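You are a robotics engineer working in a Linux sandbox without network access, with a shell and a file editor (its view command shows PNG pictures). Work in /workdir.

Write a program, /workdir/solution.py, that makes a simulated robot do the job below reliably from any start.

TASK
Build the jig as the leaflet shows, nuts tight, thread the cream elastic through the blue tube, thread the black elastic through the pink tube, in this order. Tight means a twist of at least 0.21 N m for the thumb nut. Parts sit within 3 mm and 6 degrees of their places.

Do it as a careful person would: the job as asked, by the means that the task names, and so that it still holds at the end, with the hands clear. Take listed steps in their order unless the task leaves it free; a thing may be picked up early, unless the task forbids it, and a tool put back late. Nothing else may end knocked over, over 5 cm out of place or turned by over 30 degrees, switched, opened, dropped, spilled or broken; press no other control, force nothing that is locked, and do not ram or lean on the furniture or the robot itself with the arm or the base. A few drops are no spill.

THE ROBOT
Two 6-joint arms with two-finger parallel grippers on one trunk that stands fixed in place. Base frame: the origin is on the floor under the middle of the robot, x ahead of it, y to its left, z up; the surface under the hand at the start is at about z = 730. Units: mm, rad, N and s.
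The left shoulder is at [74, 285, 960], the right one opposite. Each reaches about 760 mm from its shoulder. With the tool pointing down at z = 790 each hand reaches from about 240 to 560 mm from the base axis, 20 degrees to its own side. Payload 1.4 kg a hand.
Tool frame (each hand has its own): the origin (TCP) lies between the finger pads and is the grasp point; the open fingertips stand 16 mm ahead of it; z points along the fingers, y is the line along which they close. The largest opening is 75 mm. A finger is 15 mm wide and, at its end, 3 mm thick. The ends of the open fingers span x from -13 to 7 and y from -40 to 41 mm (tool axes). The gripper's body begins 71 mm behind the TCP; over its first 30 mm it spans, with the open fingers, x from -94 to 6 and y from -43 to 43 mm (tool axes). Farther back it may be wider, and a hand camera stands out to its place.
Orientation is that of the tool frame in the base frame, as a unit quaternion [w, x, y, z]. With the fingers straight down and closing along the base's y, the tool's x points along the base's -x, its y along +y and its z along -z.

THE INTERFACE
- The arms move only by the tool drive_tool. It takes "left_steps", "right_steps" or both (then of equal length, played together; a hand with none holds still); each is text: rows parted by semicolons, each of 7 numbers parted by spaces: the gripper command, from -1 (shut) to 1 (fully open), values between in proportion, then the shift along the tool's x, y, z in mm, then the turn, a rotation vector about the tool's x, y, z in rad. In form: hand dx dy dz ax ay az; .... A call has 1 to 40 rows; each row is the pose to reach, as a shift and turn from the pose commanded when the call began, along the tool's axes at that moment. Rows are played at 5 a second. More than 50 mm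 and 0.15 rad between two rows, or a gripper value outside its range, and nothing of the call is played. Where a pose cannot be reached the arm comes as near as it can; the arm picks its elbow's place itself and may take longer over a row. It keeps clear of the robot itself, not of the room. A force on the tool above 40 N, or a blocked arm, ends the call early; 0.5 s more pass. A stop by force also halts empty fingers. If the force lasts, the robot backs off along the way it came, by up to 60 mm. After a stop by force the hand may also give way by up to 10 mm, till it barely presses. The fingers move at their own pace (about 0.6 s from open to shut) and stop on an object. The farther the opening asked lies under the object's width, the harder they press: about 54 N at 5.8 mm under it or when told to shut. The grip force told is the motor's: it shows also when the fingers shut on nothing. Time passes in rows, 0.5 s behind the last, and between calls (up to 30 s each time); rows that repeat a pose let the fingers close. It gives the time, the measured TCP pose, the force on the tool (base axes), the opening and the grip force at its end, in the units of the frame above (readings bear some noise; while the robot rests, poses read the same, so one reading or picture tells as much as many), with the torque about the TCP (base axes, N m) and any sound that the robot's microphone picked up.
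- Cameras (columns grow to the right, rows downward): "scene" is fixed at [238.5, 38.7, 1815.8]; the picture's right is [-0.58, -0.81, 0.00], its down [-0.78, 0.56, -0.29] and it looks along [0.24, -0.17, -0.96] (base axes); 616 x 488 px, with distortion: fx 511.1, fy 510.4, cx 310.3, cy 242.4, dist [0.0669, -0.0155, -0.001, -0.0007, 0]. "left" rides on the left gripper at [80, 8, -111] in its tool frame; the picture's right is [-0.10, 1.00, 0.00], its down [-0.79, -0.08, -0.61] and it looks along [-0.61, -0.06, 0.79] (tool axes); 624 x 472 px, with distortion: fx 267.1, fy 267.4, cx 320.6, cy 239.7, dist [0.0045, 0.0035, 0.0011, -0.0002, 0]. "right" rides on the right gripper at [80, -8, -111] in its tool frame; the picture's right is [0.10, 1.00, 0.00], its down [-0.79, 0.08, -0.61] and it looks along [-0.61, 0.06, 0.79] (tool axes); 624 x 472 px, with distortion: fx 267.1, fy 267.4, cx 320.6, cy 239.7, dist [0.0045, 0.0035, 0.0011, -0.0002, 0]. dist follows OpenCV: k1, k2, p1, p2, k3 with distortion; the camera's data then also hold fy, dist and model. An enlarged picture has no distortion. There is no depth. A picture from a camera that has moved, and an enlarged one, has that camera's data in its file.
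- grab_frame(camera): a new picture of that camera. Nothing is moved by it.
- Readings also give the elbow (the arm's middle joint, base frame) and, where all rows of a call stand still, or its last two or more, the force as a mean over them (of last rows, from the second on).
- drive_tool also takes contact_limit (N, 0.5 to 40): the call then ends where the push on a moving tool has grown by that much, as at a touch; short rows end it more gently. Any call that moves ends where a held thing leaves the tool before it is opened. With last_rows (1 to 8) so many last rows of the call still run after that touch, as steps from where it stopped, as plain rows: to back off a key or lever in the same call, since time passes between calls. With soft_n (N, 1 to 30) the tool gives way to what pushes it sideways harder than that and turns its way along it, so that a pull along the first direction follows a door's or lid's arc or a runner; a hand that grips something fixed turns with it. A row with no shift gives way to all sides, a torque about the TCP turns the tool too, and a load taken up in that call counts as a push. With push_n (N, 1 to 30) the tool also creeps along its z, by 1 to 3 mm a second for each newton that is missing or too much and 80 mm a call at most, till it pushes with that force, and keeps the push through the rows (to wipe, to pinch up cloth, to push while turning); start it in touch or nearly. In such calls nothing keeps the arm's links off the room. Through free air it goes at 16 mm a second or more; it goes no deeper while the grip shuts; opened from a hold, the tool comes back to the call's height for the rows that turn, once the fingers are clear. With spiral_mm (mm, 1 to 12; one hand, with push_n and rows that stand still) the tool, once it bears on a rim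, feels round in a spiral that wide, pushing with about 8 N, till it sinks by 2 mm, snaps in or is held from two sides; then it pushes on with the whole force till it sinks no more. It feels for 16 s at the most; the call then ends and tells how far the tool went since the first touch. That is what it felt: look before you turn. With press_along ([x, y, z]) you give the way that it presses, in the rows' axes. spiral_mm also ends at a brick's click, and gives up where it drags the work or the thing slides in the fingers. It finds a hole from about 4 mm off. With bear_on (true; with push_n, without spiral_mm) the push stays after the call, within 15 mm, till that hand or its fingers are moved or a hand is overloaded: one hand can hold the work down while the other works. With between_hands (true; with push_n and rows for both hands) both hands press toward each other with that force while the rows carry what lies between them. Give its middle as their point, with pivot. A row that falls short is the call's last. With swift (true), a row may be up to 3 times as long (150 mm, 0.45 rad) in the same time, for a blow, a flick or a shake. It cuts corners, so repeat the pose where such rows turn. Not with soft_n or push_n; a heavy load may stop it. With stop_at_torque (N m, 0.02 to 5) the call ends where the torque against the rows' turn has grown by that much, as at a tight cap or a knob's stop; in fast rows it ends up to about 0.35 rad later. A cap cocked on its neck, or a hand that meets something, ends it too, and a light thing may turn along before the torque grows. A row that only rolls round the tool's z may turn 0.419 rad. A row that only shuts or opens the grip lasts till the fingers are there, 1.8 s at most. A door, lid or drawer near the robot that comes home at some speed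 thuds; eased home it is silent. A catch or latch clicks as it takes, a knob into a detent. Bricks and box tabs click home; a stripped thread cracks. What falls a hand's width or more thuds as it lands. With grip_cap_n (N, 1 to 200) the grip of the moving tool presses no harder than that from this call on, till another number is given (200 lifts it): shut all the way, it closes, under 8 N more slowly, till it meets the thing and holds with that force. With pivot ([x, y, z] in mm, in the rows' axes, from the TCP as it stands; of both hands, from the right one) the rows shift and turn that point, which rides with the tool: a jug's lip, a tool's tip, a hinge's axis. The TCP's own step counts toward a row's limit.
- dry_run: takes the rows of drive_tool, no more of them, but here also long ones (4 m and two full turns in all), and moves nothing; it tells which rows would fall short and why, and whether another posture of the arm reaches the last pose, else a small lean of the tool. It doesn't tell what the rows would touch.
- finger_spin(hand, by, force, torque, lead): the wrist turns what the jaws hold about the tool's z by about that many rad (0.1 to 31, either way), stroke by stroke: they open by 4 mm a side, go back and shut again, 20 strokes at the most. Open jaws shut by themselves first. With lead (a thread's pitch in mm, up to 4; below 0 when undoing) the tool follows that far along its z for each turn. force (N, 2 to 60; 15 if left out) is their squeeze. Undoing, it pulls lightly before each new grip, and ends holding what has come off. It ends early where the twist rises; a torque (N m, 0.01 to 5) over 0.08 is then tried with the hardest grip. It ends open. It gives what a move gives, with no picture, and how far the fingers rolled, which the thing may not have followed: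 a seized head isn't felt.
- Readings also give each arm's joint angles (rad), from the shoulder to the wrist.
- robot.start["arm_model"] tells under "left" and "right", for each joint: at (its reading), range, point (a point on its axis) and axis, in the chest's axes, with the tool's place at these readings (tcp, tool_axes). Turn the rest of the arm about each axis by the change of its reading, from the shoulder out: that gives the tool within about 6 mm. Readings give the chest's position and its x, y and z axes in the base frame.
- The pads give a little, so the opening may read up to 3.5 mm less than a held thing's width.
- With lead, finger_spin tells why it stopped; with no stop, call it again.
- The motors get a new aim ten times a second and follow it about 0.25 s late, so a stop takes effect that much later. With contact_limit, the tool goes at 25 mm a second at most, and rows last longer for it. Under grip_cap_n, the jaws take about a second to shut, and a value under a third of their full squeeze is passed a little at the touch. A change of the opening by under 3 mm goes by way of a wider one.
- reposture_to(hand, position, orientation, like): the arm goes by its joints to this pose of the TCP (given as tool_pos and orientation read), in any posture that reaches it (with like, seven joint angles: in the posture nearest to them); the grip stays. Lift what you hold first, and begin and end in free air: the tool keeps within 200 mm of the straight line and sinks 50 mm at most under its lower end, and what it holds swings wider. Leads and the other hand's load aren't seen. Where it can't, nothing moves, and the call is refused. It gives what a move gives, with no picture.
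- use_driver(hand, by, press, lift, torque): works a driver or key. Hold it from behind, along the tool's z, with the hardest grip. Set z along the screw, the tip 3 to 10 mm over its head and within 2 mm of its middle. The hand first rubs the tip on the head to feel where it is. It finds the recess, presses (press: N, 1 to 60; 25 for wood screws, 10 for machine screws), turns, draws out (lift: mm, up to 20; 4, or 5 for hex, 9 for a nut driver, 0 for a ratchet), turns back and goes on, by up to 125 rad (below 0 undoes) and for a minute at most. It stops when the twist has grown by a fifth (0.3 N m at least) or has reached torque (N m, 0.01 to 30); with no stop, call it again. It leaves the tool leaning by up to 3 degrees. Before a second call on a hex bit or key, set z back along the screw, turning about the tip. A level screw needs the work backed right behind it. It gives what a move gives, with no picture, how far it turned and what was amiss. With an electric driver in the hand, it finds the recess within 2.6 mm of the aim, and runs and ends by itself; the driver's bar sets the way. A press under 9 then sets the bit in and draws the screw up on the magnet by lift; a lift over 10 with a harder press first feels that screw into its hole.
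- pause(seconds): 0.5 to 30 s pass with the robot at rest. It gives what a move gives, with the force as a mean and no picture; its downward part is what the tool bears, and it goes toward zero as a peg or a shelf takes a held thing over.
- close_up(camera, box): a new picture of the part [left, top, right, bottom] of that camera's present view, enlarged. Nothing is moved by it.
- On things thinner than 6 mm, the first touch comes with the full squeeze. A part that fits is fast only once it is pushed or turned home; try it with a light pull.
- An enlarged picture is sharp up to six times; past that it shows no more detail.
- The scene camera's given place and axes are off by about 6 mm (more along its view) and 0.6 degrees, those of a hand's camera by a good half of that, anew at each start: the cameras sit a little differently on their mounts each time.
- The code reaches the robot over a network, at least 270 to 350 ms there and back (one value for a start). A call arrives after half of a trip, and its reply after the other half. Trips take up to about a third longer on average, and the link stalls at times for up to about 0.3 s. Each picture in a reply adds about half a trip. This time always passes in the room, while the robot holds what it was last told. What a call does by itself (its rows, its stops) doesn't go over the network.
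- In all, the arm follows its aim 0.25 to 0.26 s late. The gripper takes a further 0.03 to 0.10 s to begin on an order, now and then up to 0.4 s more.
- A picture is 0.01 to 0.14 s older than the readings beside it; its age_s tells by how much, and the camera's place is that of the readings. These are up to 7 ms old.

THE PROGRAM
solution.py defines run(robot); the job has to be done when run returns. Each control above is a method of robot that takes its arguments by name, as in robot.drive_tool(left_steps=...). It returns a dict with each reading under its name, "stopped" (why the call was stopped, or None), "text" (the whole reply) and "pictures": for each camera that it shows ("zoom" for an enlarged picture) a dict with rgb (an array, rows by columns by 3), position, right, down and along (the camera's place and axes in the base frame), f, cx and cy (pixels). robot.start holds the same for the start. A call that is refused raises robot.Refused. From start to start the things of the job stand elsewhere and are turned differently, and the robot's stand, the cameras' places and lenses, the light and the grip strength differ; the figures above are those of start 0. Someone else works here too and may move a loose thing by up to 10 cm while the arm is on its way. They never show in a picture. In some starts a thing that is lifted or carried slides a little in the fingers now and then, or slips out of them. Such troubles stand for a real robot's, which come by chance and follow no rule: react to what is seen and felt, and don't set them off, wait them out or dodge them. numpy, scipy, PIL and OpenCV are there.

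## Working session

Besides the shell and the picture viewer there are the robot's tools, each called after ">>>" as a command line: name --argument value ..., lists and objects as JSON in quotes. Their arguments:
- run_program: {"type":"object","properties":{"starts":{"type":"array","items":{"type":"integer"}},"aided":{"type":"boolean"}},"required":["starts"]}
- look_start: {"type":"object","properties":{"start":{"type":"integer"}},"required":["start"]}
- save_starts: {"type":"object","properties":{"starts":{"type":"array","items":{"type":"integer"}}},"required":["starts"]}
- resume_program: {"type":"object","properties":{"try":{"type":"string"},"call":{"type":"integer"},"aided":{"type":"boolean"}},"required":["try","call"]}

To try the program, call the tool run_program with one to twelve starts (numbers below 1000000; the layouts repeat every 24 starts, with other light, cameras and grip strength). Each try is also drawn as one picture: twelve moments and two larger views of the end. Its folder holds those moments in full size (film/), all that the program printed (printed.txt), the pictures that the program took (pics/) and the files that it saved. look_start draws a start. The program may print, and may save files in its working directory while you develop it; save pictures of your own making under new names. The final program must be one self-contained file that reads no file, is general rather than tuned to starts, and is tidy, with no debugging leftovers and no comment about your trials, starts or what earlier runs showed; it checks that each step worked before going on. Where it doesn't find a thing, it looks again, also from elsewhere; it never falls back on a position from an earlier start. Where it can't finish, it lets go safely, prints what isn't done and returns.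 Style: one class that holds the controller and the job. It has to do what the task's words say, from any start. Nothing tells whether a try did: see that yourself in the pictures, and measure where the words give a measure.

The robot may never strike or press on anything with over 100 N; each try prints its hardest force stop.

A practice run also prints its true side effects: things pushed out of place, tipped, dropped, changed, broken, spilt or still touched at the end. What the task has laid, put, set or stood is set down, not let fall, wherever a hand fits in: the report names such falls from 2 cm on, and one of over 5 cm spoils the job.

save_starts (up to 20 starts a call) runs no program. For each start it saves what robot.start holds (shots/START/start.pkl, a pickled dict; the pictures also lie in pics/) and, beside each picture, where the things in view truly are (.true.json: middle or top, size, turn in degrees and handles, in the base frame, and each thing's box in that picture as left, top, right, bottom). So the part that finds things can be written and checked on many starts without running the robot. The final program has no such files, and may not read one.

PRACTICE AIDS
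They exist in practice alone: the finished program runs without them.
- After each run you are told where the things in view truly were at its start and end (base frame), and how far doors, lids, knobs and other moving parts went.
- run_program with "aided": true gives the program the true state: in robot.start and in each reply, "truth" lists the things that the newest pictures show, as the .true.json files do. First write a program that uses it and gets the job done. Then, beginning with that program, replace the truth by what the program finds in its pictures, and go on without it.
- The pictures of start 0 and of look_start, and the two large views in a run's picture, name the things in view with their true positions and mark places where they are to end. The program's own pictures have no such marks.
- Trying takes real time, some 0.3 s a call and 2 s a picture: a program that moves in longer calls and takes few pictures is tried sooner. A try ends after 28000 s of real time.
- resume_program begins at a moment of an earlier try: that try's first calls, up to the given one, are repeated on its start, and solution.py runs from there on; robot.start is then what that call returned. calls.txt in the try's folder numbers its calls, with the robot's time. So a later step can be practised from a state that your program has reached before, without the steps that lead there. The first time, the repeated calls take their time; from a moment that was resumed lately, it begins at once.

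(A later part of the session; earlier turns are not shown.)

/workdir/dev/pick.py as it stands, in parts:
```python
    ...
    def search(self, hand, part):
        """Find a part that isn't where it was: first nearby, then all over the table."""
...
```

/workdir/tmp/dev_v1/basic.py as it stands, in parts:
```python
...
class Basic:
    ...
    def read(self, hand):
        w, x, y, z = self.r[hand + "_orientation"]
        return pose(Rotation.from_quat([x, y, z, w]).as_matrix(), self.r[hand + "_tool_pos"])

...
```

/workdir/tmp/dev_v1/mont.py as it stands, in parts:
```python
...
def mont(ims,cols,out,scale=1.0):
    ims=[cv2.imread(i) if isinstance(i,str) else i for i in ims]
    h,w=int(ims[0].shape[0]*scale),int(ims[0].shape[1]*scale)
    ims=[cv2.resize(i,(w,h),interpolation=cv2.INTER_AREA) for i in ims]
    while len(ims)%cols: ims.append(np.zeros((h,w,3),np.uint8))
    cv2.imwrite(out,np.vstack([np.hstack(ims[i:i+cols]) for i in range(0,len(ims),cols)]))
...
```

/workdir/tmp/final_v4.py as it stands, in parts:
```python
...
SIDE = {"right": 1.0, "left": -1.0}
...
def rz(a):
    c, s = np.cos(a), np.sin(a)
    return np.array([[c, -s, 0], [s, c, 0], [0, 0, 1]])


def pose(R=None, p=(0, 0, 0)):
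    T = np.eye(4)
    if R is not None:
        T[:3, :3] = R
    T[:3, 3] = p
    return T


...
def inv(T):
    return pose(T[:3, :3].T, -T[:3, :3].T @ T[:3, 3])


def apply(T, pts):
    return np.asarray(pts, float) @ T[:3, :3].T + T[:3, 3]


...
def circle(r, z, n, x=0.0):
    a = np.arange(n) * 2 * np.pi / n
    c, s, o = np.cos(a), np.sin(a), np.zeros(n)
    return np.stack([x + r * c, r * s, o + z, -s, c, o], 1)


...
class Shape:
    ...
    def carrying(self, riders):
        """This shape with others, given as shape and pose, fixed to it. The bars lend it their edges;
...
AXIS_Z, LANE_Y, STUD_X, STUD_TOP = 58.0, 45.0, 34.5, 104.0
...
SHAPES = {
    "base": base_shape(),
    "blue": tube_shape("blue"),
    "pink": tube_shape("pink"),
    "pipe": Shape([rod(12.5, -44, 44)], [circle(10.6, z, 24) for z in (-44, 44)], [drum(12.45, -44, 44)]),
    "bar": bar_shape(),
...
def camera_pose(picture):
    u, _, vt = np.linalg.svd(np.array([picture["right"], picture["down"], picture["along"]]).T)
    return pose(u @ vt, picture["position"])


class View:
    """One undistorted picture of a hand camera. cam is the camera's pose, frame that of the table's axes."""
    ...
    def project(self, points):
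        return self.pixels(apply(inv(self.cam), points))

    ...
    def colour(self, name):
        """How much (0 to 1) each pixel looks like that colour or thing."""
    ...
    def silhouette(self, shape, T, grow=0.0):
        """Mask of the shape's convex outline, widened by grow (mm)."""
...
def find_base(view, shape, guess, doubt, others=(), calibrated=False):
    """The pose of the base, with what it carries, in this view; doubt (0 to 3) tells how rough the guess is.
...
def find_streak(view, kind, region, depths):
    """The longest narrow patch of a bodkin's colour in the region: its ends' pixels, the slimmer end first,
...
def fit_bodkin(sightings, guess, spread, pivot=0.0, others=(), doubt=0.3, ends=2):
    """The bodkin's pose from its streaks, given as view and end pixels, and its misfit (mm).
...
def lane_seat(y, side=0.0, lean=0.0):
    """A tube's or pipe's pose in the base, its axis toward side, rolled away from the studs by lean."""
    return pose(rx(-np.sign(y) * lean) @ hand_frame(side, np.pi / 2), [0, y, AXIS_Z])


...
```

View /workdir/tmp/m.png

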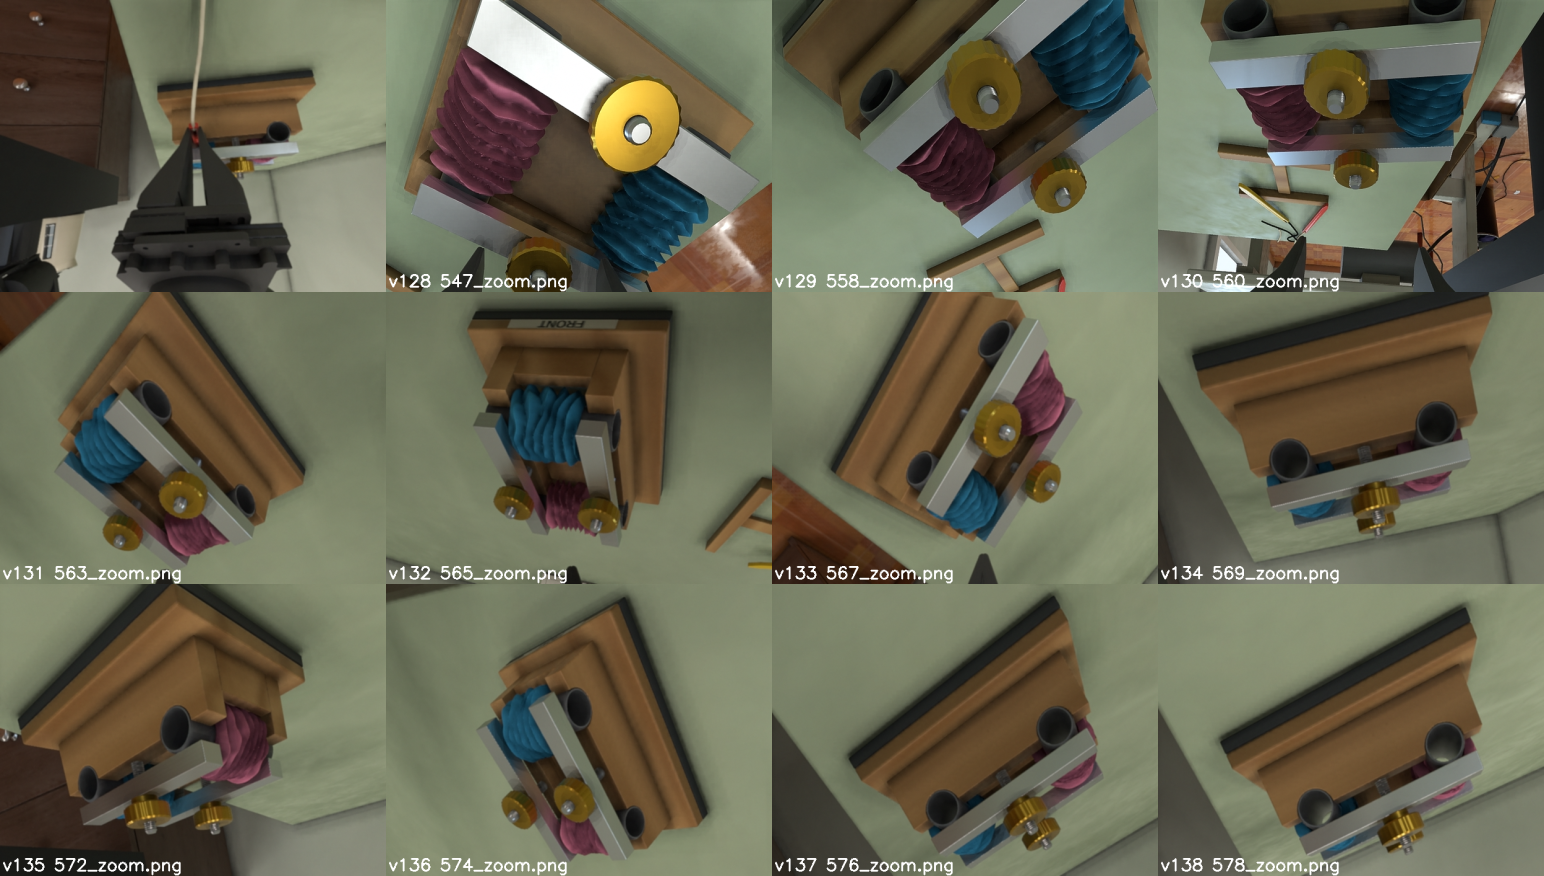

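```bash
cd /workdir; cat dev/load.py; grep -n "^def find_streak" -A48 solution.py; grep -n "^def fit_bodkin" -A40 solution.py; grep -n "^class View" -A75 solution.py; grep -n "    def look(self" -A26 solution.py; grep -n "def base_in" -A26 solution.py; cat runs/048_start138/pics/578_zoom.json
```

```text
import sys,pickle,time,glob
sys.path.insert(0,'/workdir/dev')
from mont import mont
for _f in ('kin','shapes','vision','calib'): exec(compile(open(f'/workdir/dev/{_f}.py').read(),_f+'.py','exec'))
import os
if os.path.exists('/workdir/dev/detect.py'): exec(compile(open('/workdir/dev/detect.py').read(),'detect.py','exec'))
np.set_printoptions(precision=2,suppress=True,linewidth=170)
def rd(r,h):
    w,x,y,z=r[h+'_orientation']; return pose(Rotation.from_quat([x,y,z,w]).as_matrix(),r[h+'_tool_pos'])
def mounts(d):
    _s=pickle.load(open('/workdir/shots/%s/start.pkl'%d.split('start')[-1],'rb'))
    return {h:inv(rd(_s,h))@camera_pose(_s['pictures'][h]) for h in SIDE}
def loadcal(d):
    cal=Calibration(mounts(d)); cal.x,cal.P=pickle.load(open(d+'/cal.pkl','rb')); return cal
def mkview(s,cal,table=None):
    h=s['cam']; q=inverse(h,camera_pose(s['pic'])@inv(cal.given[h]))
    return View(s['pic'],h,q,s['read'][h+'_width'],cal.mount(h),cal.camera(h,q),table)
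def overlay(v,items,own=True):
    im=v.rgb[...,::-1].copy()
    if own: cv2.drawContours(im,cv2.findContours(v.own,cv2.RETR_LIST,cv2.CHAIN_APPROX_NONE)[0],-1,(255,0,255),1)
    for sh,T in items:
        for u in visible_edges(v,sh,T)[1]: cv2.circle(im,tuple((u*16).astype(int)),12,(0,0,255) if sh.colour=='yellow' else (0,255,255),-1,cv2.LINE_AA,4)
    return im
def truthT(t): return pose(rz(np.radians(t['yaw'])),[*t['centre'][:2],730 if t['name']=='jig base' else t['centre'][2]])
def rundir(x):
    if x.startswith('s'): return sorted(glob.glob('/workdir/runs/*_start%s'%x[1:])+glob.glob('/workdir/runs/*_start%s_*'%x[1:]))[-1]
    if os.path.isdir('/workdir/runs/'+x[1:]): return '/workdir/runs/'+x[1:]
    return sorted(glob.glob('/workdir/runs/'+x[1:]+'*'))[-1]
def loadview(d,n):
    s=pickle.load(open('%s/views/%d.pkl'%(d,n),'rb'))
    v=View(dict(rgb=cv2.imdecode(s['png'],1),f=s['f'],cx=s['centre'][0],cy=s['centre'][1]),s['hand'],s['joints'],s['width'],s['mount'],s['cam'],s['table'],s.get('frame',np.eye(4)))
    v.fits,v.truth,v.width,v.things=s['fits'],s['truth'],s['width'],[(SHAPES[k],T) for k,T in s['things']]
    return v
838:def find_streak(view, kind, region, depths):
839-    """The longest narrow patch of a bodkin's colour in the region: its ends' pixels, the slimmer end first,
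840-    and how much slimmer (mm) that is. None where there is none."""
841-    scale = view.f / np.mean(depths)
842-    mask = ((view.colour(kind) > 0.5) & (view.own == 0)).astype(np.uint8)
843-    mask = cv2.morphologyEx(mask, cv2.MORPH_CLOSE, np.ones((3, 3), np.uint8))
844-    disc = cv2.getStructuringElement(cv2.MORPH_ELLIPSE, (int(17 * view.f / np.min(depths)) | 1,) * 2)
845-    mask &= region & ~cv2.dilate(cv2.morphologyEx(mask, cv2.MORPH_OPEN, disc), np.ones((5, 5), np.uint8)).astype(bool)
846-    count, label, stats, _ = cv2.connectedComponentsWithStats(mask)
847-    patches = [np.argwhere(label == i)[:, ::-1] / scale for i in range(1, count) if stats[i, 4] > 6 * scale ** 2 + 3]
848-    narrow = [p for p in patches
849-              if len(p) > 50 * scale ** 2 and 0.6 < np.sqrt(np.linalg.eigvalsh(np.cov(p.T))[0]) < 4.5]
850-    if not narrow:
851-        return None
852-    points = max(narrow, key=len)
853-    for _ in range(2):
854-        middle, axes = points.mean(0), np.linalg.eigh(np.cov(points.T))[1]
855-        span = np.ptp((points - middle) @ axes[:, 1]) / 2
856-        points = np.vstack([p for p in patches if np.abs((p - middle) @ axes[:, 0]).mean() < 4.5
857-                            and np.abs((p - middle) @ axes[:, 1]).min() < span + 20])
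858-    across, along = ((points - middle) @ axes).T
859-    ends = np.array([along.min(), along.max()])
860-    widths = [np.ptp(across[np.abs(along - end) < 5]) for end in ends]
861-    pixels = scale * (middle + ends[:, None] * axes[:, 1])
862-    return pixels[np.argsort(widths)], abs(widths[0] - widths[1])
863-
864-
865-def fit_bodkin(sightings, guess, spread, pivot=0.0, others=(), doubt=0.3, ends=2):
866-    """The bodkin's pose from its streaks, given as view and end pixels, and its misfit (mm).
867-
868-    spread bounds the shift (mm) and the pitch and yaw (rad) about the point pivot on its length,
869-    doubt the error of each camera's place. Of the tip and the rear, only the first ends count as
870-    free to be seen; an end that runs out of sight tells only the streak's line.
871-    """
872-    tips = np.array([[74.0, 0, 0], [-75.0, 0, 0]])
873-    spread = np.r_[spread, [doubt] * 3 * len(sightings)]
874-
875-    def placed(d):
876-        return guess @ pose(rz(d[4]) @ ry(d[3]), d[:3] + [pivot, 0, 0]) @ pose(None, [-pivot, 0, 0])
877-
878-    rules = []
879-    for i, (view, pixels) in enumerate(sightings):
880-        drawn = view.project(apply(guess, tips))
881-        pixels = pixels if (pixels[0] - pixels[1]) @ (drawn[0] - drawn[1]) > 0 else pixels[::-1]
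882-        eye, rays = view.cam[:3, 3], [unit(r) for r in view.rays(pixels)]
883-        normal = unit(np.cross(*rays))
884-        for k, (tip, ray, end) in enumerate(zip(tips, rays, pixels)):
885-            spot = np.linalg.lstsq(np.column_stack([guess[:3, 0], -ray]), eye - guess[:3, 3], rcond=None)[0][0]
886-            rules.append(([np.clip(spot, -75, 75), 0, 0], i, normal / 0.6))
865:def fit_bodkin(sightings, guess, spread, pivot=0.0, others=(), doubt=0.3, ends=2):
866-    """The bodkin's pose from its streaks, given as view and end pixels, and its misfit (mm).
867-
868-    spread bounds the shift (mm) and the pitch and yaw (rad) about the point pivot on its length,
869-    doubt the error of each camera's place. Of the tip and the rear, only the first ends count as
870-    free to be seen; an end that runs out of sight tells only the streak's line.
871-    """
872-    tips = np.array([[74.0, 0, 0], [-75.0, 0, 0]])
873-    spread = np.r_[spread, [doubt] * 3 * len(sightings)]
874-
875-    def placed(d):
876-        return guess @ pose(rz(d[4]) @ ry(d[3]), d[:3] + [pivot, 0, 0]) @ pose(None, [-pivot, 0, 0])
877-
878-    rules = []
879-    for i, (view, pixels) in enumerate(sightings):
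880-        drawn = view.project(apply(guess, tips))
881-        pixels = pixels if (pixels[0] - pixels[1]) @ (drawn[0] - drawn[1]) > 0 else pixels[::-1]
882-        eye, rays = view.cam[:3, 3], [unit(r) for r in view.rays(pixels)]
883-        normal = unit(np.cross(*rays))
884-        for k, (tip, ray, end) in enumerate(zip(tips, rays, pixels)):
885-            spot = np.linalg.lstsq(np.column_stack([guess[:3, 0], -ray]), eye - guess[:3, 3], rcond=None)[0][0]
886-            rules.append(([np.clip(spot, -75, 75), 0, 0], i, normal / 0.6))
887-            beyond = apply(guess, [[spot + np.sign(tip[0]) * 5, 0, 0]])
888-            hidden = any(s.hides(apply(inv(T), beyond), apply(inv(T), eye), -3)[0] for s, T in others)
889-            if k < ends and view.open_at(end + 6 * unit(end - pixels[1 - k])) and not hidden:
890-                rules.append((tip, i, np.cross(normal, ray)))
891-
892-    def misfit(d):
893-        T, eyes = placed(d), [view.cam[:3, 3] for view, _ in sightings] + d[5:].reshape(-1, 3)
894-        return np.r_[[(apply(T, point) - eyes[i]) @ weight for point, i, weight in rules], d / spread]
895-
896-    found = least_squares(misfit, np.zeros(len(spread)), loss="soft_l1", f_scale=2.0, x_scale=spread)
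897-    return placed(found.x), 0.6 * np.abs(found.fun[:len(rules)]).max()
898-
899-
900-def strand_across(view, kind, end, radii, droop=0.0):
901-    """How clearly, least first, that bodkin's elastic crosses each of the half rings ahead of the pose end."""
902-    clear = []
903-    for r in radii:
904-        uv = view.project(apply(end, [r * (heading(a) - droop * UP) for a in np.arange(-1.35, 1.35, 0.5 / r)]))
905-        profile, seen = view.at(view.log, uv) * (1 if kind == "red" else -1), view.open_at(uv)
390:class View:
391-    """One undistorted picture of a hand camera. cam is the camera's pose, frame that of the table's axes."""
392-
393-    def __init__(self, picture, hand, joints, opening, mount, cam, table=None, frame=np.eye(4)):
394-        self.rgb, self.f = picture["rgb"], picture["f"]
395-        self.centre = np.array([picture["cx"], picture["cy"]])
396-        self.size = np.array(self.rgb.shape[1::-1])
397-        self.hand, self.joints, self.cam, self.mount, self.frame = hand, joints, cam, mount, frame
398-        self.soft = float(np.clip(self.f / 900, 0.6, 1.3))
399-        self.log = np.log(cv2.GaussianBlur(self.rgb.astype(np.float32), (0, 0), self.soft) + 10)
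400-        self.own = np.zeros(self.rgb.shape[:2], np.uint8)
401-        for hull in gripper_hulls(opening):
402-            uv = np.clip(self.pixels(apply(inv(mount), hull)), -2e4, 2e4)
403-            cv2.fillConvexPoly(self.own, cv2.convexHull(uv.astype(np.int32)), 1)
404-        self.own = cv2.dilate(self.own, np.ones((2 * int(self.f / 150) + 3,) * 2, np.uint8))
405-        self.table = self.table_tint() if table is None else table
406-        self.maps = {}
407-
408-    @property
409-    def tool(self):
410-        return self.cam @ inv(self.mount)
411-
412-    def pixels(self, in_camera):
413-        return self.centre + self.f * in_camera[..., :2] / np.maximum(in_camera[..., 2:], 1.0)
414-
415-    def project(self, points):
416-        return self.pixels(apply(inv(self.cam), points))
417-
418-    def rays(self, uv):
419-        d = (np.asarray(uv, float) - self.centre) / self.f
420-        return np.concatenate([d, np.ones_like(d[..., :1])], -1) @ self.cam[:3, :3].T
421-
422-    def on_level(self, uv, z):
423-        d = self.rays(uv)
424-        return self.cam[:3, 3] + d * ((z - self.cam[2, 3]) / np.minimum(d[..., 2:], -1e-3))
425-
426-    def within(self, points, depths, sides):
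427-        """Which points lie in these ranges of the table's x and y."""
428-        x, y = np.moveaxis(apply(inv(self.frame), points), -1, 0)[:2]
429-        return (depths[0] < x) & (x < depths[1]) & (sides[0] < y) & (y < sides[1])
430-
431-    def open_at(self, uv, border=3):
432-        inside = ((uv >= border) & (uv < self.size - 1 - border)).all(-1)
433-        return inside & (self.at(self.own, uv) == 0)
434-
435-    def at(self, image, uv):
436-        ij = np.clip(np.rint(uv), 0, self.size - 1).astype(int)
437-        return image[ij[..., 1], ij[..., 0]]
438-
439-    def table_tint(self):
440-        """The table top's colour, as log ratios of red and blue to green."""
441-        uv = np.argwhere(self.own == 0)[::17, ::-1]
442-        middle = self.within(self.on_level(uv, TABLE), (270, 650), (-620, 220))
443-        tint = self.at(self.log[..., [0, 2]] - self.log[..., 1:2], uv[middle] if middle.sum() > 200 else uv)
444-        usual = np.median(tint, 0)
445-        for width in (0.15, 0.06):
446-            usual = np.median(tint[np.abs(tint - usual).max(1) < width], 0)
447-        return usual
448-
449-    def contrast(self):
450-        """Each pixel's red and blue tint and its darkness, as log ratios to the bare table around it."""
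451-        if "contrast" not in self.maps:
452-            green = self.log[..., 1]
453-            raw = np.dstack([self.log[..., 0] - green, self.log[..., 2] - green, -green])
454-            small = raw[2::4, 2::4]
455-            bare = (self.own[2::4, 2::4] == 0) & (np.linalg.norm(small[..., :2] - self.table, axis=2) < 0.09)
456-            usual = np.r_[self.table, np.percentile(small[bare, 2] if bare.sum() > 30 else small[..., 2], 40)]
457-            depth = np.clip(self.cam[2, 3] - TABLE, 150, 400)
458-            weight = bare & (small[..., 2] < usual[2] + 0.45)
459-            for _ in range(2):
460-                sums = cv2.GaussianBlur(np.dstack([small * weight[..., None], weight]).astype(np.float32), (0, 0),
461-                                        min(7 * self.f / depth, 25))
462-                ground = ((sums[..., :3] + 0.03 * usual) / (sums[..., 3:] + 0.03)).astype(np.float32)
463-                weight = bare & (np.abs(small - ground) < [0.04, 0.04, 0.2]).all(2)
464-            self.maps["contrast"] = (raw - cv2.resize(ground, tuple(self.size))).transpose(2, 0, 1)
465-        return self.maps["contrast"]
1410:    def look(self, hand, points=None, margin=20.0):
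1411-        """A picture of the hand's camera, enlarged on the points with that much (mm) around them."""
1412-        lens, size = self.lens[hand], np.array([624.0, 472.0])
1413-        lo, hi = np.zeros(2), size
1414-        if points is not None:
1415-            near = apply(inv(self.cal.camera(hand, self.joints(hand))), np.reshape(points, (-1, 3)))
1416-            depth = np.maximum(near[:, 2:], 40)
1417-            uv, pad = lens["f"] * near[:, :2] / depth + [lens["cx"], lens["cy"]], lens["f"] * margin / depth
1418-            lo, hi = np.clip((uv - pad).min(0), 0, size), np.clip((uv + pad).max(0), 0, size)
1419-            half = size * np.clip(((hi - lo) / size).max(), 1 / 6, 1) / 2
1420-            middle = np.clip((lo + hi) / 2, half, size - half)
1421-            lo, hi = middle - half, middle + half
1422-        picture = self.robot.close_up(camera=hand, box=[int(round(v)) for v in (*lo, *hi)])["pictures"]["zoom"]
1423-        q = inverse(hand, camera_pose(picture) @ inv(self.cal.given[hand]))
1424-        q = self.joints(hand) if q is None else q
1425-        view = View(picture, hand, q, self.width(hand), self.cal.mount(hand), self.cal.camera(hand, q),
1426-                    self.tint[hand], self.frame)
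1427-        if self.tint[hand] is None:
1428-            self.tint[hand] = view.table
1429-        return view
1430-
1431-    def repose(self, view):
1432-        view.cam, view.mount = self.cal.camera(view.hand, view.joints), self.cal.mount(view.hand)
1433-
1434-    def viewpoint(self, hand, shown, distance, toward=None, steep=0.95):
1435-        """Go where the camera sees that point, or these, from about that elevation and from the azimuth toward."""
1436-        q, points, choices = self.joints(hand), self.obstacles(hand), []
1459:    def base_in(self, view, doubt=0.0):
1460-        """Take in a sight of the base. Gives its pose as this view has it, or None."""
1461-        others = [(p.shape, p.T) for p in self.parts if p.seat is None and p not in self.held.values()]
1462-        fit = find_base(view, self.jig(), self.cal.base(), doubt, others + self.loads(), self.calibrated[view.hand])
1463-        if fit.score < 0.5:
1464-            return None
1465-        seen = inv(view.cam) @ fit.T
1466-        if self.cal.see_base(view, fit) > 5:
1467-            self.cal.set_base(fit.T, 10.0)
1468-            self.cal.see_base(view, fit)
1469-        self.repose(view)
1470-        for part in self.parts:
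1471-            if part.seat is not None:
1472-                part.T = self.cal.base() @ part.seat
1473-        return view.cam @ seen
1474-
1475-    def loads(self):
1476-        return [(self.held[h].shape, self.tool(h) @ self.in_hand[h]) for h in SIDE if self.held[h]]
1477-
1478-    def check_hold(self, hand):
1479-        """Raise where the fingers have lost their part."""
1480-        part = self.held[hand]
1481-        if part and self.width(hand) < 0.5 * GRIPPED[part.kind]:
1482-            part.T = self.tool(hand) @ self.in_hand[hand]
1483-            part.T[2, 3] = TABLE + 20
1484-            self.held[hand] = None
1485-            raise Trouble("the " + NAMES[part.kind] + " slipped out of the fingers")
{"position": [255.8, 214.0, 863.3], "right": [0.908, 0.1267, 0.3994], "down": [-0.4147, 0.1349, 0.8999], "along": [0.0601, -0.9827, 0.1749], "f": 911.6, "cx": 332.6, "cy": 704.4, "age_s": 0.096}
```

```bash
cd /workdir; for d in 037_start65 042_start88 037_start46 040_start117 042_start90; do echo == $d; awk '/ aim_bodkin /{a=1} a&&/ watch | pushed /{print substr($0,1,130)} / draw /{a=2} a==2&&/ watch /{exit}' runs/$d/log.txt | sed 's/  */ /g' | grep -v pushed; done
```

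```text
== 037_start65
1092.0 #458 watch [-67.8 0.4 5.7] [-0.1 -0.4] was [-71. -1.2 9.8] misfit 0.11
1096.2 #461 watch [-57.4 0.9 1.2] [0.1 0.3] was [-55.4 0.8 0.4] misfit 0.13
1127.8 #475 watch [70.5 1.5 -7.4] [-0.2 0.1] was [79.6 0. -7. ] misfit 0.66
== 042_start88
1129.2 #470 watch [-66.4 -1.2 12.7] [-0.5 0.9] was [-70.6 -3.1 11.4] misfit 0.08
1133.7 #473 watch [-56.6 -0.1 0.8] [ 0. -0.1] was [-55.1 -0.1 0.3] misfit 0.10
1165.4 #487 watch [73.5 0.9 -7.3] [-0.3 0. ] was [80.8 0. -7. ] misfit 0.42
== 037_start46
1138.9 #489 watch [-67.7 2.3 13.8] [-0.1 1.3] was [-70.9 -1. 13.6] misfit 0.17
1143.0 #492 watch [-54.8 1. 0.5] [0.1 0.2] was [-54.8 0.9 -0.2] misfit 0.02
1174.1 #506 watch [72.8 1.1 -9. ] [-0.8 -0.5] was [79. 0. -7.] misfit 1.21
== 040_start117
1124.8 #489 watch [-70.6 4.6 7.3] [0.1 1.5] was [-74. 3.4 8.2] misfit 0.14
1133.3 #495 watch [-56. -0.9 -1.2] [-0.2 -0.7] was [-56.4 -0.9 -1.1] misfit 0.02
1164.2 #509 watch [77.8 -0.5 -7.7] [-0.9 -0.5] was [84.3 0. -7. ] misfit 0.80
== 042_start90
1130.5 #473 watch [-70.8 -5.5 6.5] [-0.5 1.5] was [-75.6 -5.9 7.3] misfit 0.08
1134.8 #476 watch [-55.2 1.3 1.9] [-0.2 0.5] was [-54.9 0.8 0.3] misfit 0.10
1166.1 #490 watch [84.7 0.4 -7.5] [ 0.3 -0.1] was [84.2 0. -7. ] misfit 0.35
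```

```bash
cd /workdir; cat > tmp/q1.py <<'E'
import sys,re,glob,pickle,numpy as np
np.set_printoptions(precision=1,suppress=True,linewidth=170)
for d in ['037_start65','042_start88','037_start46','040_start117','042_start90','040_start109','042_start89']:
    D='/workdir/runs/'+d; on=False; last=None; print('==',d)
    for l in open(D+'/log.txt'):
        if ' aim_bodkin ' in l: on=True
        if not on: continue
        m=re.search(r' look \w+ v(\d+)',l)
        if m: last=int(m.group(1))
        if ' pushed ' in l: print('     ',' '.join(l.split())[:100])
        if ' watch ' in l:
            s=pickle.load(open('%s/views/%d.pkl'%(D,last),'rb')); T=s['truth']
            B=[t for t in T if t['name']=='jig base'][0]; a=np.radians(B['yaw']); ax=np.array([np.cos(a),np.sin(a)]); ax*=-np.sign(ax[1])
            bs=[t for t in T if t['name']=='bodkin' and t['centre'][2]>770]
            print(' '.join(l.split())[:90],'| true tip', [round(float((np.array(b['centre'][:2])-B['centre'][:2])@ax+75),1) for b in bs])
            if float(re.search(r'watch \[ *(\S+)',l).group(1))>0: break
E
python3 tmp/q1.py
```

```text
== 037_start65
1092.0 #458 watch [-67.8 0.4 5.7] [-0.1 -0.4] was [-71. -1.2 9.8] misfit 0.11 | true tip [-68.2]
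1096.2 #461 watch [-57.4 0.9 1.2] [0.1 0.3] was [-55.4 0.8 0.4] misfit 0.13 | true tip [-57.1]
      1103.3 #463 pushed [-106.3 -0.2 0.5|z -0.00 -0.00 1.00] short 0.37 [-2. 0.8 0.7]
      1105.5 #464 pushed [-77.9 1.1 0.4|z -0.00 -0.00 1.00] short -0.11 [-1.9 1.8 1.2]
      1107.8 #465 pushed [-48.6 -0.4 -1.1|z 0.00 -0.00 1.00] short -1.42 [-3.6 2.7 -0.4]
      1110.0 #466 pushed [-22.0 0.6 -0.7|z -0.01 0.00 1.00] short 0.08 [-2.6 1.6 0.3]
      1112.3 #467 pushed [5.8 -1.0 -0.7|z -0.00 0.00 1.00] short 0.18 [-3. 2. 0.6]
1127.8 #475 watch [70.5 1.5 -7.4] [-0.2 0.1] was [79.6 0. -7. ] misfit 0.66 | true tip [69.2]
== 042_start88
1129.2 #470 watch [-66.4 -1.2 12.7] [-0.5 0.9] was [-70.6 -3.1 11.4] misfit 0.08 | true tip [-66.5]
1133.7 #473 watch [-56.6 -0.1 0.8] [ 0. -0.1] was [-55.1 -0.1 0.3] misfit 0.10 | true tip [-57.6]
      1140.9 #475 pushed [-105.8 -0.9 -1.1|z 0.00 0.00 1.00] short 0.40 [-4.2 1.2 0.3]
      1143.2 #476 pushed [-77.7 0.3 -1.3|z 0.00 0.00 1.00] short 0.31 [-3.8 1.8 -0.1]
      1145.5 #477 pushed [-49.5 -0.3 -0.3|z -0.00 0.00 1.00] short 0.03 [-2.9 1.9 0.4]
      1147.8 #478 pushed [-22.0 -0.4 -1.2|z -0.00 0.00 1.00] short 0.57 [-2.1 2.5 0.5]
      1150.0 #479 pushed [6.4 0.2 -0.3|z -0.00 0.00 1.00] short 0.19 [-4. 3.2 0.5]
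1165.4 #487 watch [73.5 0.9 -7.3] [-0.3 0. ] was [80.8 0. -7. ] misfit 0.42 | true tip [72.6]
== 037_start46
1138.9 #489 watch [-67.7 2.3 13.8] [-0.1 1.3] was [-70.9 -1. 13.6] misfit 0.17 | true tip [-67.0]
1143.0 #492 watch [-54.8 1. 0.5] [0.1 0.2] was [-54.8 0.9 -0.2] misfit 0.02 | true tip [-54.9]
      1149.3 #494 pushed [-105.0 0.1 -0.4|z -0.00 0.00 1.00] short 1.32 [-2.9 1.6 0.7]
      1151.5 #495 pushed [-75.2 0.3 -0.8|z -0.00 0.00 1.00] short -0.45 [-2.7 1.3 -0.3]
      1153.8 #496 pushed [-47.6 0.2 0.8|z -0.00 -0.00 1.00] short -0.06 [-3.2 2. -0.1]
      1156.0 #497 pushed [-18.5 0.3 -0.4|z -0.00 -0.00 1.00] short -1.09 [-2.7 1.9 -0.2]
      1158.2 #498 pushed [5.6 1.0 -0.3|z -0.00 -0.00 1.00] short 0.76 [-3.3 2.7 0.8]
1174.1 #506 watch [72.8 1.1 -9. ] [-0.8 -0.5] was [79. 0. -7.] misfit 1.21 | true tip [71.2]
== 040_start117
1124.8 #489 watch [-70.6 4.6 7.3] [0.1 1.5] was [-74. 3.4 8.2] misfit 0.14 | true tip [-70.7]
1133.3 #495 watch [-56. -0.9 -1.2] [-0.2 -0.7] was [-56.4 -0.9 -1.1] misfit 0.02 | true tip [-56.1]
      1140.0 #497 pushed [-102.8 -3.8 -0.0|z -0.00 0.01 1.00] short 0.12 [-2.1 1.2 -0.1]
      1142.3 #498 pushed [-73.3 -0.0 1.1|z -0.00 0.00 1.00] short -1.39 [-2.4 1.3 0.3]
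      1144.5 #499 pushed [-46.6 -0.5 -1.4|z 0.00 0.00 1.00] short -0.10 [-2.6 2.2 0.9]
      1146.7 #500 pushed [-18.3 0.3 -0.4|z -0.00 0.00 1.00] short -0.34 [-3.2 1.6 0.7]
      1148.9 #501 pushed [10.3 0.3 0.4|z -0.01 0.00 1.00] short -0.94 [-2.4 2.9 0.2]
1164.2 #509 watch [77.8 -0.5 -7.7] [-0.9 -0.5] was [84.3 0. -7. ] misfit 0.80 | true tip [76.5]
== 042_start90
1130.5 #473 watch [-70.8 -5.5 6.5] [-0.5 1.5] was [-75.6 -5.9 7.3] misfit 0.08 | true tip [-71.3]
1134.8 #476 watch [-55.2 1.3 1.9] [-0.2 0.5] was [-54.9 0.8 0.3] misfit 0.10 | true tip [-56.5]
      1141.9 #478 pushed [-100.5 1.9 -0.5|z 0.00 0.00 1.00] short -1.38 [-1.6 1.5 0.7]
      1144.2 #479 pushed [-74.6 0.5 -0.2|z -0.00 -0.00 1.00] short 0.77 [-1.4 1.7 0.5]
      1146.4 #480 pushed [-45.7 0.6 0.2|z 0.00 -0.00 1.00] short -0.25 [-0.3 2.7 -0.4]
      1148.7 #481 pushed [-17.3 0.1 -0.7|z -0.00 0.00 1.00] short -0.61 [-1.3 1.9 0. ]
      1150.9 #482 pushed [10.2 0.3 0.3|z -0.00 0.00 1.00] short -0.08 [-0.7 2.4 -0.6]
1166.1 #490 watch [84.7 0.4 -7.5] [ 0.3 -0.1] was [84.2 0. -7. ] misfit 0.35 | true tip [82.9]
== 040_start109
1143.2 #490 watch [-67.7 -3.9 11.1] [0.4 0.4] was [-72.8 -4.6 10.2] misfit 0.13 | true tip [-67.9]
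1145.8 #492 watch [-56.6 0.1 0.3] [ 0.1 -0. ] was [-55.4 -0.1 -0.3] misfit 0.08 | true tip [-57.0]
      1152.6 #494 pushed [-103.4 0.6 -0.6|z -0.00 -0.00 1.00] short 0.18 [-2.2 2.2 -0.4]
      1154.8 #495 pushed [-75.4 0.2 -0.5|z -0.00 -0.00 1.00] short 0.22 [-1.3 1.9 0.7]
      1157.1 #496 pushed [-46.8 -0.0 -0.5|z -0.00 -0.00 1.00] short -0.47 [-2.9 2.2 0.3]
      1159.3 #497 pushed [-19.2 0.3 0.2|z -0.00 -0.00 1.00] short 0.02 [-2.1 2. 1.1]
      1161.6 #498 pushed [8.7 -0.1 -1.0|z -0.00 -0.00 1.00] short 0.07 [-2.1 3.3 -0.4]
1177.2 #506 watch [85.5 0.5 -7.2] [-0.3 -0.2] was [85. 0. -7.] misfit 0.18 | true tip [84.6]
== 042_start89
1082.8 #433 watch [-68.7 -1.8 5.7] [ 0.7 -0.3] was [-71.6 -3.5 8. ] misfit 0.09 | true tip [-68.3]
1085.6 #435 watch [-57. -0.5 -0.4] [0.4 0. ] was [-55.7 -0.5 -0.6] misfit 0.09 | true tip [-57.1]
      1092.8 #437 pushed [-104.9 0.2 -1.1|z -0.00 0.01 1.00] short -0.78 [-2.8 1. 0.6]
      1095.2 #438 pushed [-77.8 -0.2 0.4|z -0.00 -0.00 1.00] short 0.13 [-2. 1.9 0.6]
      1097.5 #439 pushed [-50.0 0.2 -0.8|z 0.00 0.00 1.00] short 0.25 [-2.8 1.9 0.1]
      1099.8 #440 pushed [-21.8 -0.1 -1.0|z -0.00 -0.00 1.00] short 0.07 [-2.7 1.9 0.3]
      1102.1 #441 pushed [6.4 -0.1 0.0|z -0.00 0.00 1.00] short -0.14 [-2.9 2.6 0.7]
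1118.5 #449 watch [76.4 -0.8 -7.5] [-0.7 -0.4] was [80.3 0. -7. ] misfit 0.57 | true tip [75.0]
```

```bash
cd /workdir; grep -n "    def jig" -A10 solution.py; grep -n "^def find_base" -A30 solution.py;  grep -n "    def colour" -A34 solution.py; ls shots | head -80 | tr '\n' ' '; ls runs/048_start138/pics | head -5
```

```text
1455:    def jig(self):
1456-        """The base's shape with all that sits in it."""
1457-        return SHAPES["base"].carrying([(p.shape, p.seat) for p in self.parts if p.seat is not None])
1458-
1459-    def base_in(self, view, doubt=0.0):
1460-        """Take in a sight of the base. Gives its pose as this view has it, or None."""
1461-        others = [(p.shape, p.T) for p in self.parts if p.seat is None and p not in self.held.values()]
1462-        fit = find_base(view, self.jig(), self.cal.base(), doubt, others + self.loads(), self.calibrated[view.hand])
1463-        if fit.score < 0.5:
1464-            return None
1465-        seen = inv(view.cam) @ fit.T
619:def find_base(view, shape, guess, doubt, others=(), calibrated=False):
620-    """The pose of the base, with what it carries, in this view; doubt (0 to 3) tells how rough the guess is.
621-
622-    A calibrated camera knows the table's height and tilt, so then only the place on it is sought.
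623-    The bars' edges help in the search, but a bar may be turned on its stud, so the base's own count first.
624-    """
625-    loose = [10, 10, 2, 0.008, 0.008, 0.06] if calibrated else [15] * 3 + [0.06] * 3
626-
627-    def by_own_edges(T, reach):
628-        riders = [(rider, T @ inv(back)) for rider, back in shape.riders]
629-        fit = refine([view], SHAPES["base"], T, [3, 3, 3] + [0.008] * 3, reach, [*others, *riders])
630-        return fit if fit.count > 28 else Fit(T)
631-
632-    def close_in(model, T):
633-        for reach in (8, 4, 2):
634-            fit = refine([view], model, moved(T, (TABLE - T[2, 3]) * UP) if calibrated and reach > 4 else T,
635-                         loose, reach, others)
636-            T = fit.T
637-        if shape.riders and fit.score > 0.3:
638-            own = by_own_edges(T, 2.5)
639-            if own.score > fit.score:
640-                return own
641-        return fit if fit.count >= 40 else Fit(guess)
642-
643-    if doubt < 0.1:
644-        fit = by_own_edges(guess, 4)
645-        if fit.score > 0.7:
646-            return fit
647-    best = close_in(shape, guess) if calibrated else Fit(guess)
648-    toward, n = guess[:3, 3] - view.cam[:3, 3], int(doubt ** 2 + 0.7)
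649-    for model in [shape, shape.bare][:1 + (len(shape.lines) > len(shape.bare.lines))]:
467:    def colour(self, name):
468-        """How much (0 to 1) each pixel looks like that colour or thing."""
469-        if name not in self.maps:
470-            a, b, dark = self.contrast()
471-            self.maps[name] = {
472-                "table": lambda: ramp(np.hypot(a, b), 0.11, 0.05) * ramp(dark, 0.8, 0.55),
473-                "blue": lambda: ramp(b - a, 0.3, 0.75) * ramp(-a, 0.05, 0.25),
474-                "pink": lambda: ramp(a, 0.2, 0.5) * ramp(b, 0.1, 0.3),
475-                "red": lambda: ramp(a, 0.45, 0.9) * ramp(a - b, 0.4, 0.7) * ramp(b + 0.28 * a, -0.06, 0.06),
476-                "yellow": lambda: ramp(-b, 0.25, 0.65) * ramp(-b - a, -0.12, 0.12),
477-                "wood": lambda: ramp(a, 0.18, 0.3) * ramp(-b, -0.05, 0.05) * ramp(a + b, -0.12, 0.05),
478-                "bar": lambda: ramp(b, 0.02, 0.07) * ramp(np.abs(a - 0.05), 0.18, 0.12) * ramp(dark, 0.8, 0.6),
479-                "pipe": lambda: ramp(dark + b, 0.35, 0.7) * ramp(np.hypot(a - 0.05, b - 0.12), 0.33, 0.25),
480-            }[name]().astype(np.float32)
481-        return self.maps[name]
482-
483-    def silhouette(self, shape, T, grow=0.0):
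484-        """Mask of the shape's convex outline, widened by grow (mm)."""
485-        corners = apply(inv(self.cam) @ T, shape.corners)
486-        mask = np.zeros_like(self.own)
487-        if corners[:, 2].min() > 10:
488-            ring = cv2.convexHull(np.clip(self.pixels(corners) * 8, -1e5, 1e5).astype(np.int32))
489-            cv2.fillConvexPoly(mask, ring, 1, shift=3)
490-            width = int(round(2 * abs(grow) * self.f / corners[:, 2].mean()))
491-            if width:
492-                cv2.polylines(mask, [ring], True, int(grow > 0), min(width, 250), shift=3)
493-        return mask > 0
494-
495-    def field(self):
496-        """Edge directions as a complex field at twice their angle, of length 1 on clear edges."""
497-        if "field" not in self.maps:
498-            gx, gy = (cv2.Sobel(self.log, cv2.CV_32F, i, 1 - i) / 8 for i in (1, 0))
499-            total = (gx * gx + gy * gy).sum(2) + (0.025 / self.soft) ** 2
500-            pair = np.dstack([(gx * gx - gy * gy).sum(2) / total, 2 * (gx * gy).sum(2) / total])
501-            pair[self.own > 0] = 0
0 1 10 11 12 13 14 15 16 17 18 19 2 20 21 22 23 3 39 4 5 6 63 7 72 8 87 9 000_left.json
000_left.png
000_right.json
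000_right.png
000_scene.json
```

```bash
cd /workdir; cat > tmp/q2.py <<'E'
import sys,json,glob
sys.path.insert(0,'/workdir/dev'); from mont import mont
exec(open('/workdir/tmp/final_v4.py').read())
np.set_printoptions(precision=1,suppress=True,linewidth=170)
D='/workdir/runs/048_start138/pics/'
F=sorted(glob.glob(D+'*_zoom.png'),key=lambda s:int(s.split('/')[-1].split('_')[0]))
def pic(f):
    j=json.load(open(f[:-4]+'.json')); j['rgb']=cv2.imread(f)[...,::-1].copy(); return j
B=pose(rz(np.radians(-76)),[364,-195,730])
riders=[(SHAPES['blue'],lane_seat(-45)),(SHAPES['pink'],lane_seat(45)),(SHAPES['pipe'],lane_seat(-45)),(SHAPES['pipe'],lane_seat(45))]
riders+=[(SHAPES['bar'],pose(rz(np.pi/2),[x,0,76])) for x in (34.5,-34.5)]+[(SHAPES['nut'],pose(None,[x,0,89.5])) for x in (34.5,-34.5)]
jig=SHAPES['base'].carrying(riders)
def mount(h):
    s=SIDE[h]; c=json.load(open('/workdir/start0/pics/000_%s.json'%h)); import pickle
    st=pickle.load(open('/workdir/shots/0/start.pkl','rb')); w,x,y,z=st[h+'_orientation']
    return inv(pose(Rotation.from_quat([x,y,z,w]).as_matrix(),st[h+'_tool_pos']))@camera_pose(st['pictures'][h])
ims=[]
for n in map(int,sys.argv[1:]):
    p=pic(F[n]); cam=camera_pose(p)
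    v=View(p,'right',np.zeros(6),40,mount('right'),cam)
    fit=find_base(v,jig,B,1.5)
    L=fit.T@pose(None,[0,-45,AXIS_Z]); v.cam=inv(L)@v.cam
    T=pose(None,[-135,0,3])
    st=find_streak(v,'red',v.silhouette(SHAPES['red'],T,30),np.maximum(apply(inv(v.cam)@T,[[75,0,0],[-75,0,0]])[:,2],80))
    im=v.rgb[...,::-1].copy(); m=v.colour('red')>0.5; im[m]=(im[m]*0.5+[127,0,127]).astype(np.uint8)
    for x in (-44,-55,-65,-75): cv2.circle(im,tuple(v.project(np.array([x,0,0.])).astype(int)),3,(0,255,255),-1)
    if st is not None:
        for u in st[0]: cv2.circle(im,tuple(u.astype(int)),5,(0,255,0),1)
        T2,mis=fit_bodkin([(v,st[0])],T,[20,2,3,0.03,0.01],60,[(jig,inv(L)@fit.T)],0.5,1)
        print(n,'score %.2f'%fit.score,'tip',apply(T2,[75,0,0]),'mis %.2f'%mis, 'base as read',fit.T[:3,3])
    ims.append(im)
mont(ims,3,'/workdir/tmp/m.png',0.8)
E
python3 tmp/q2.py 150 151 152 161 163 171; python3 - <<'E'
import cv2
a=cv2.imread('/workdir/runs/049_start138/pics/624_left.png')[120:300,220:440]
m=cv2.imread('/workdir/tmp/m.png'); a=cv2.resize(a,None,fx=2.5,fy=2.5,interpolation=cv2.INTER_CUBIC)
import numpy as np
out=np.zeros((m.shape[0]+a.shape[0],m.shape[1],3),np.uint8); out[:m.shape[0]]=m; out[m.shape[0]:,:a.shape[1]]=a; cv2.imwrite('/workdir/tmp/m.png',out)
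E
```

```text
150 score 0.70 tip [-66.5   1.4   3.8] mis 0.17 base as read [ 375.4 -189.7  723.9]
151 score 0.77 tip [-65.6   1.3   8.3] mis 0.25 base as read [ 373.  -181.3  735.8]
152 score 0.87 tip [-53.5  -0.3   2.2] mis 0.04 base as read [ 372.6 -181.7  736.4]
161 score 0.72 tip [-97.7  -0.7   2.7] mis 0.06 base as read [ 374.7 -186.4  725.1]
163 score 0.75 tip [-55.3  -1.2  -1. ] mis 0.18 base as read [ 372.8 -181.   736.4]
171 score 0.72 tip [-54.8  -0.7   0.7] mis 0.10 base as read [ 372.4 -181.4  736.1]
```

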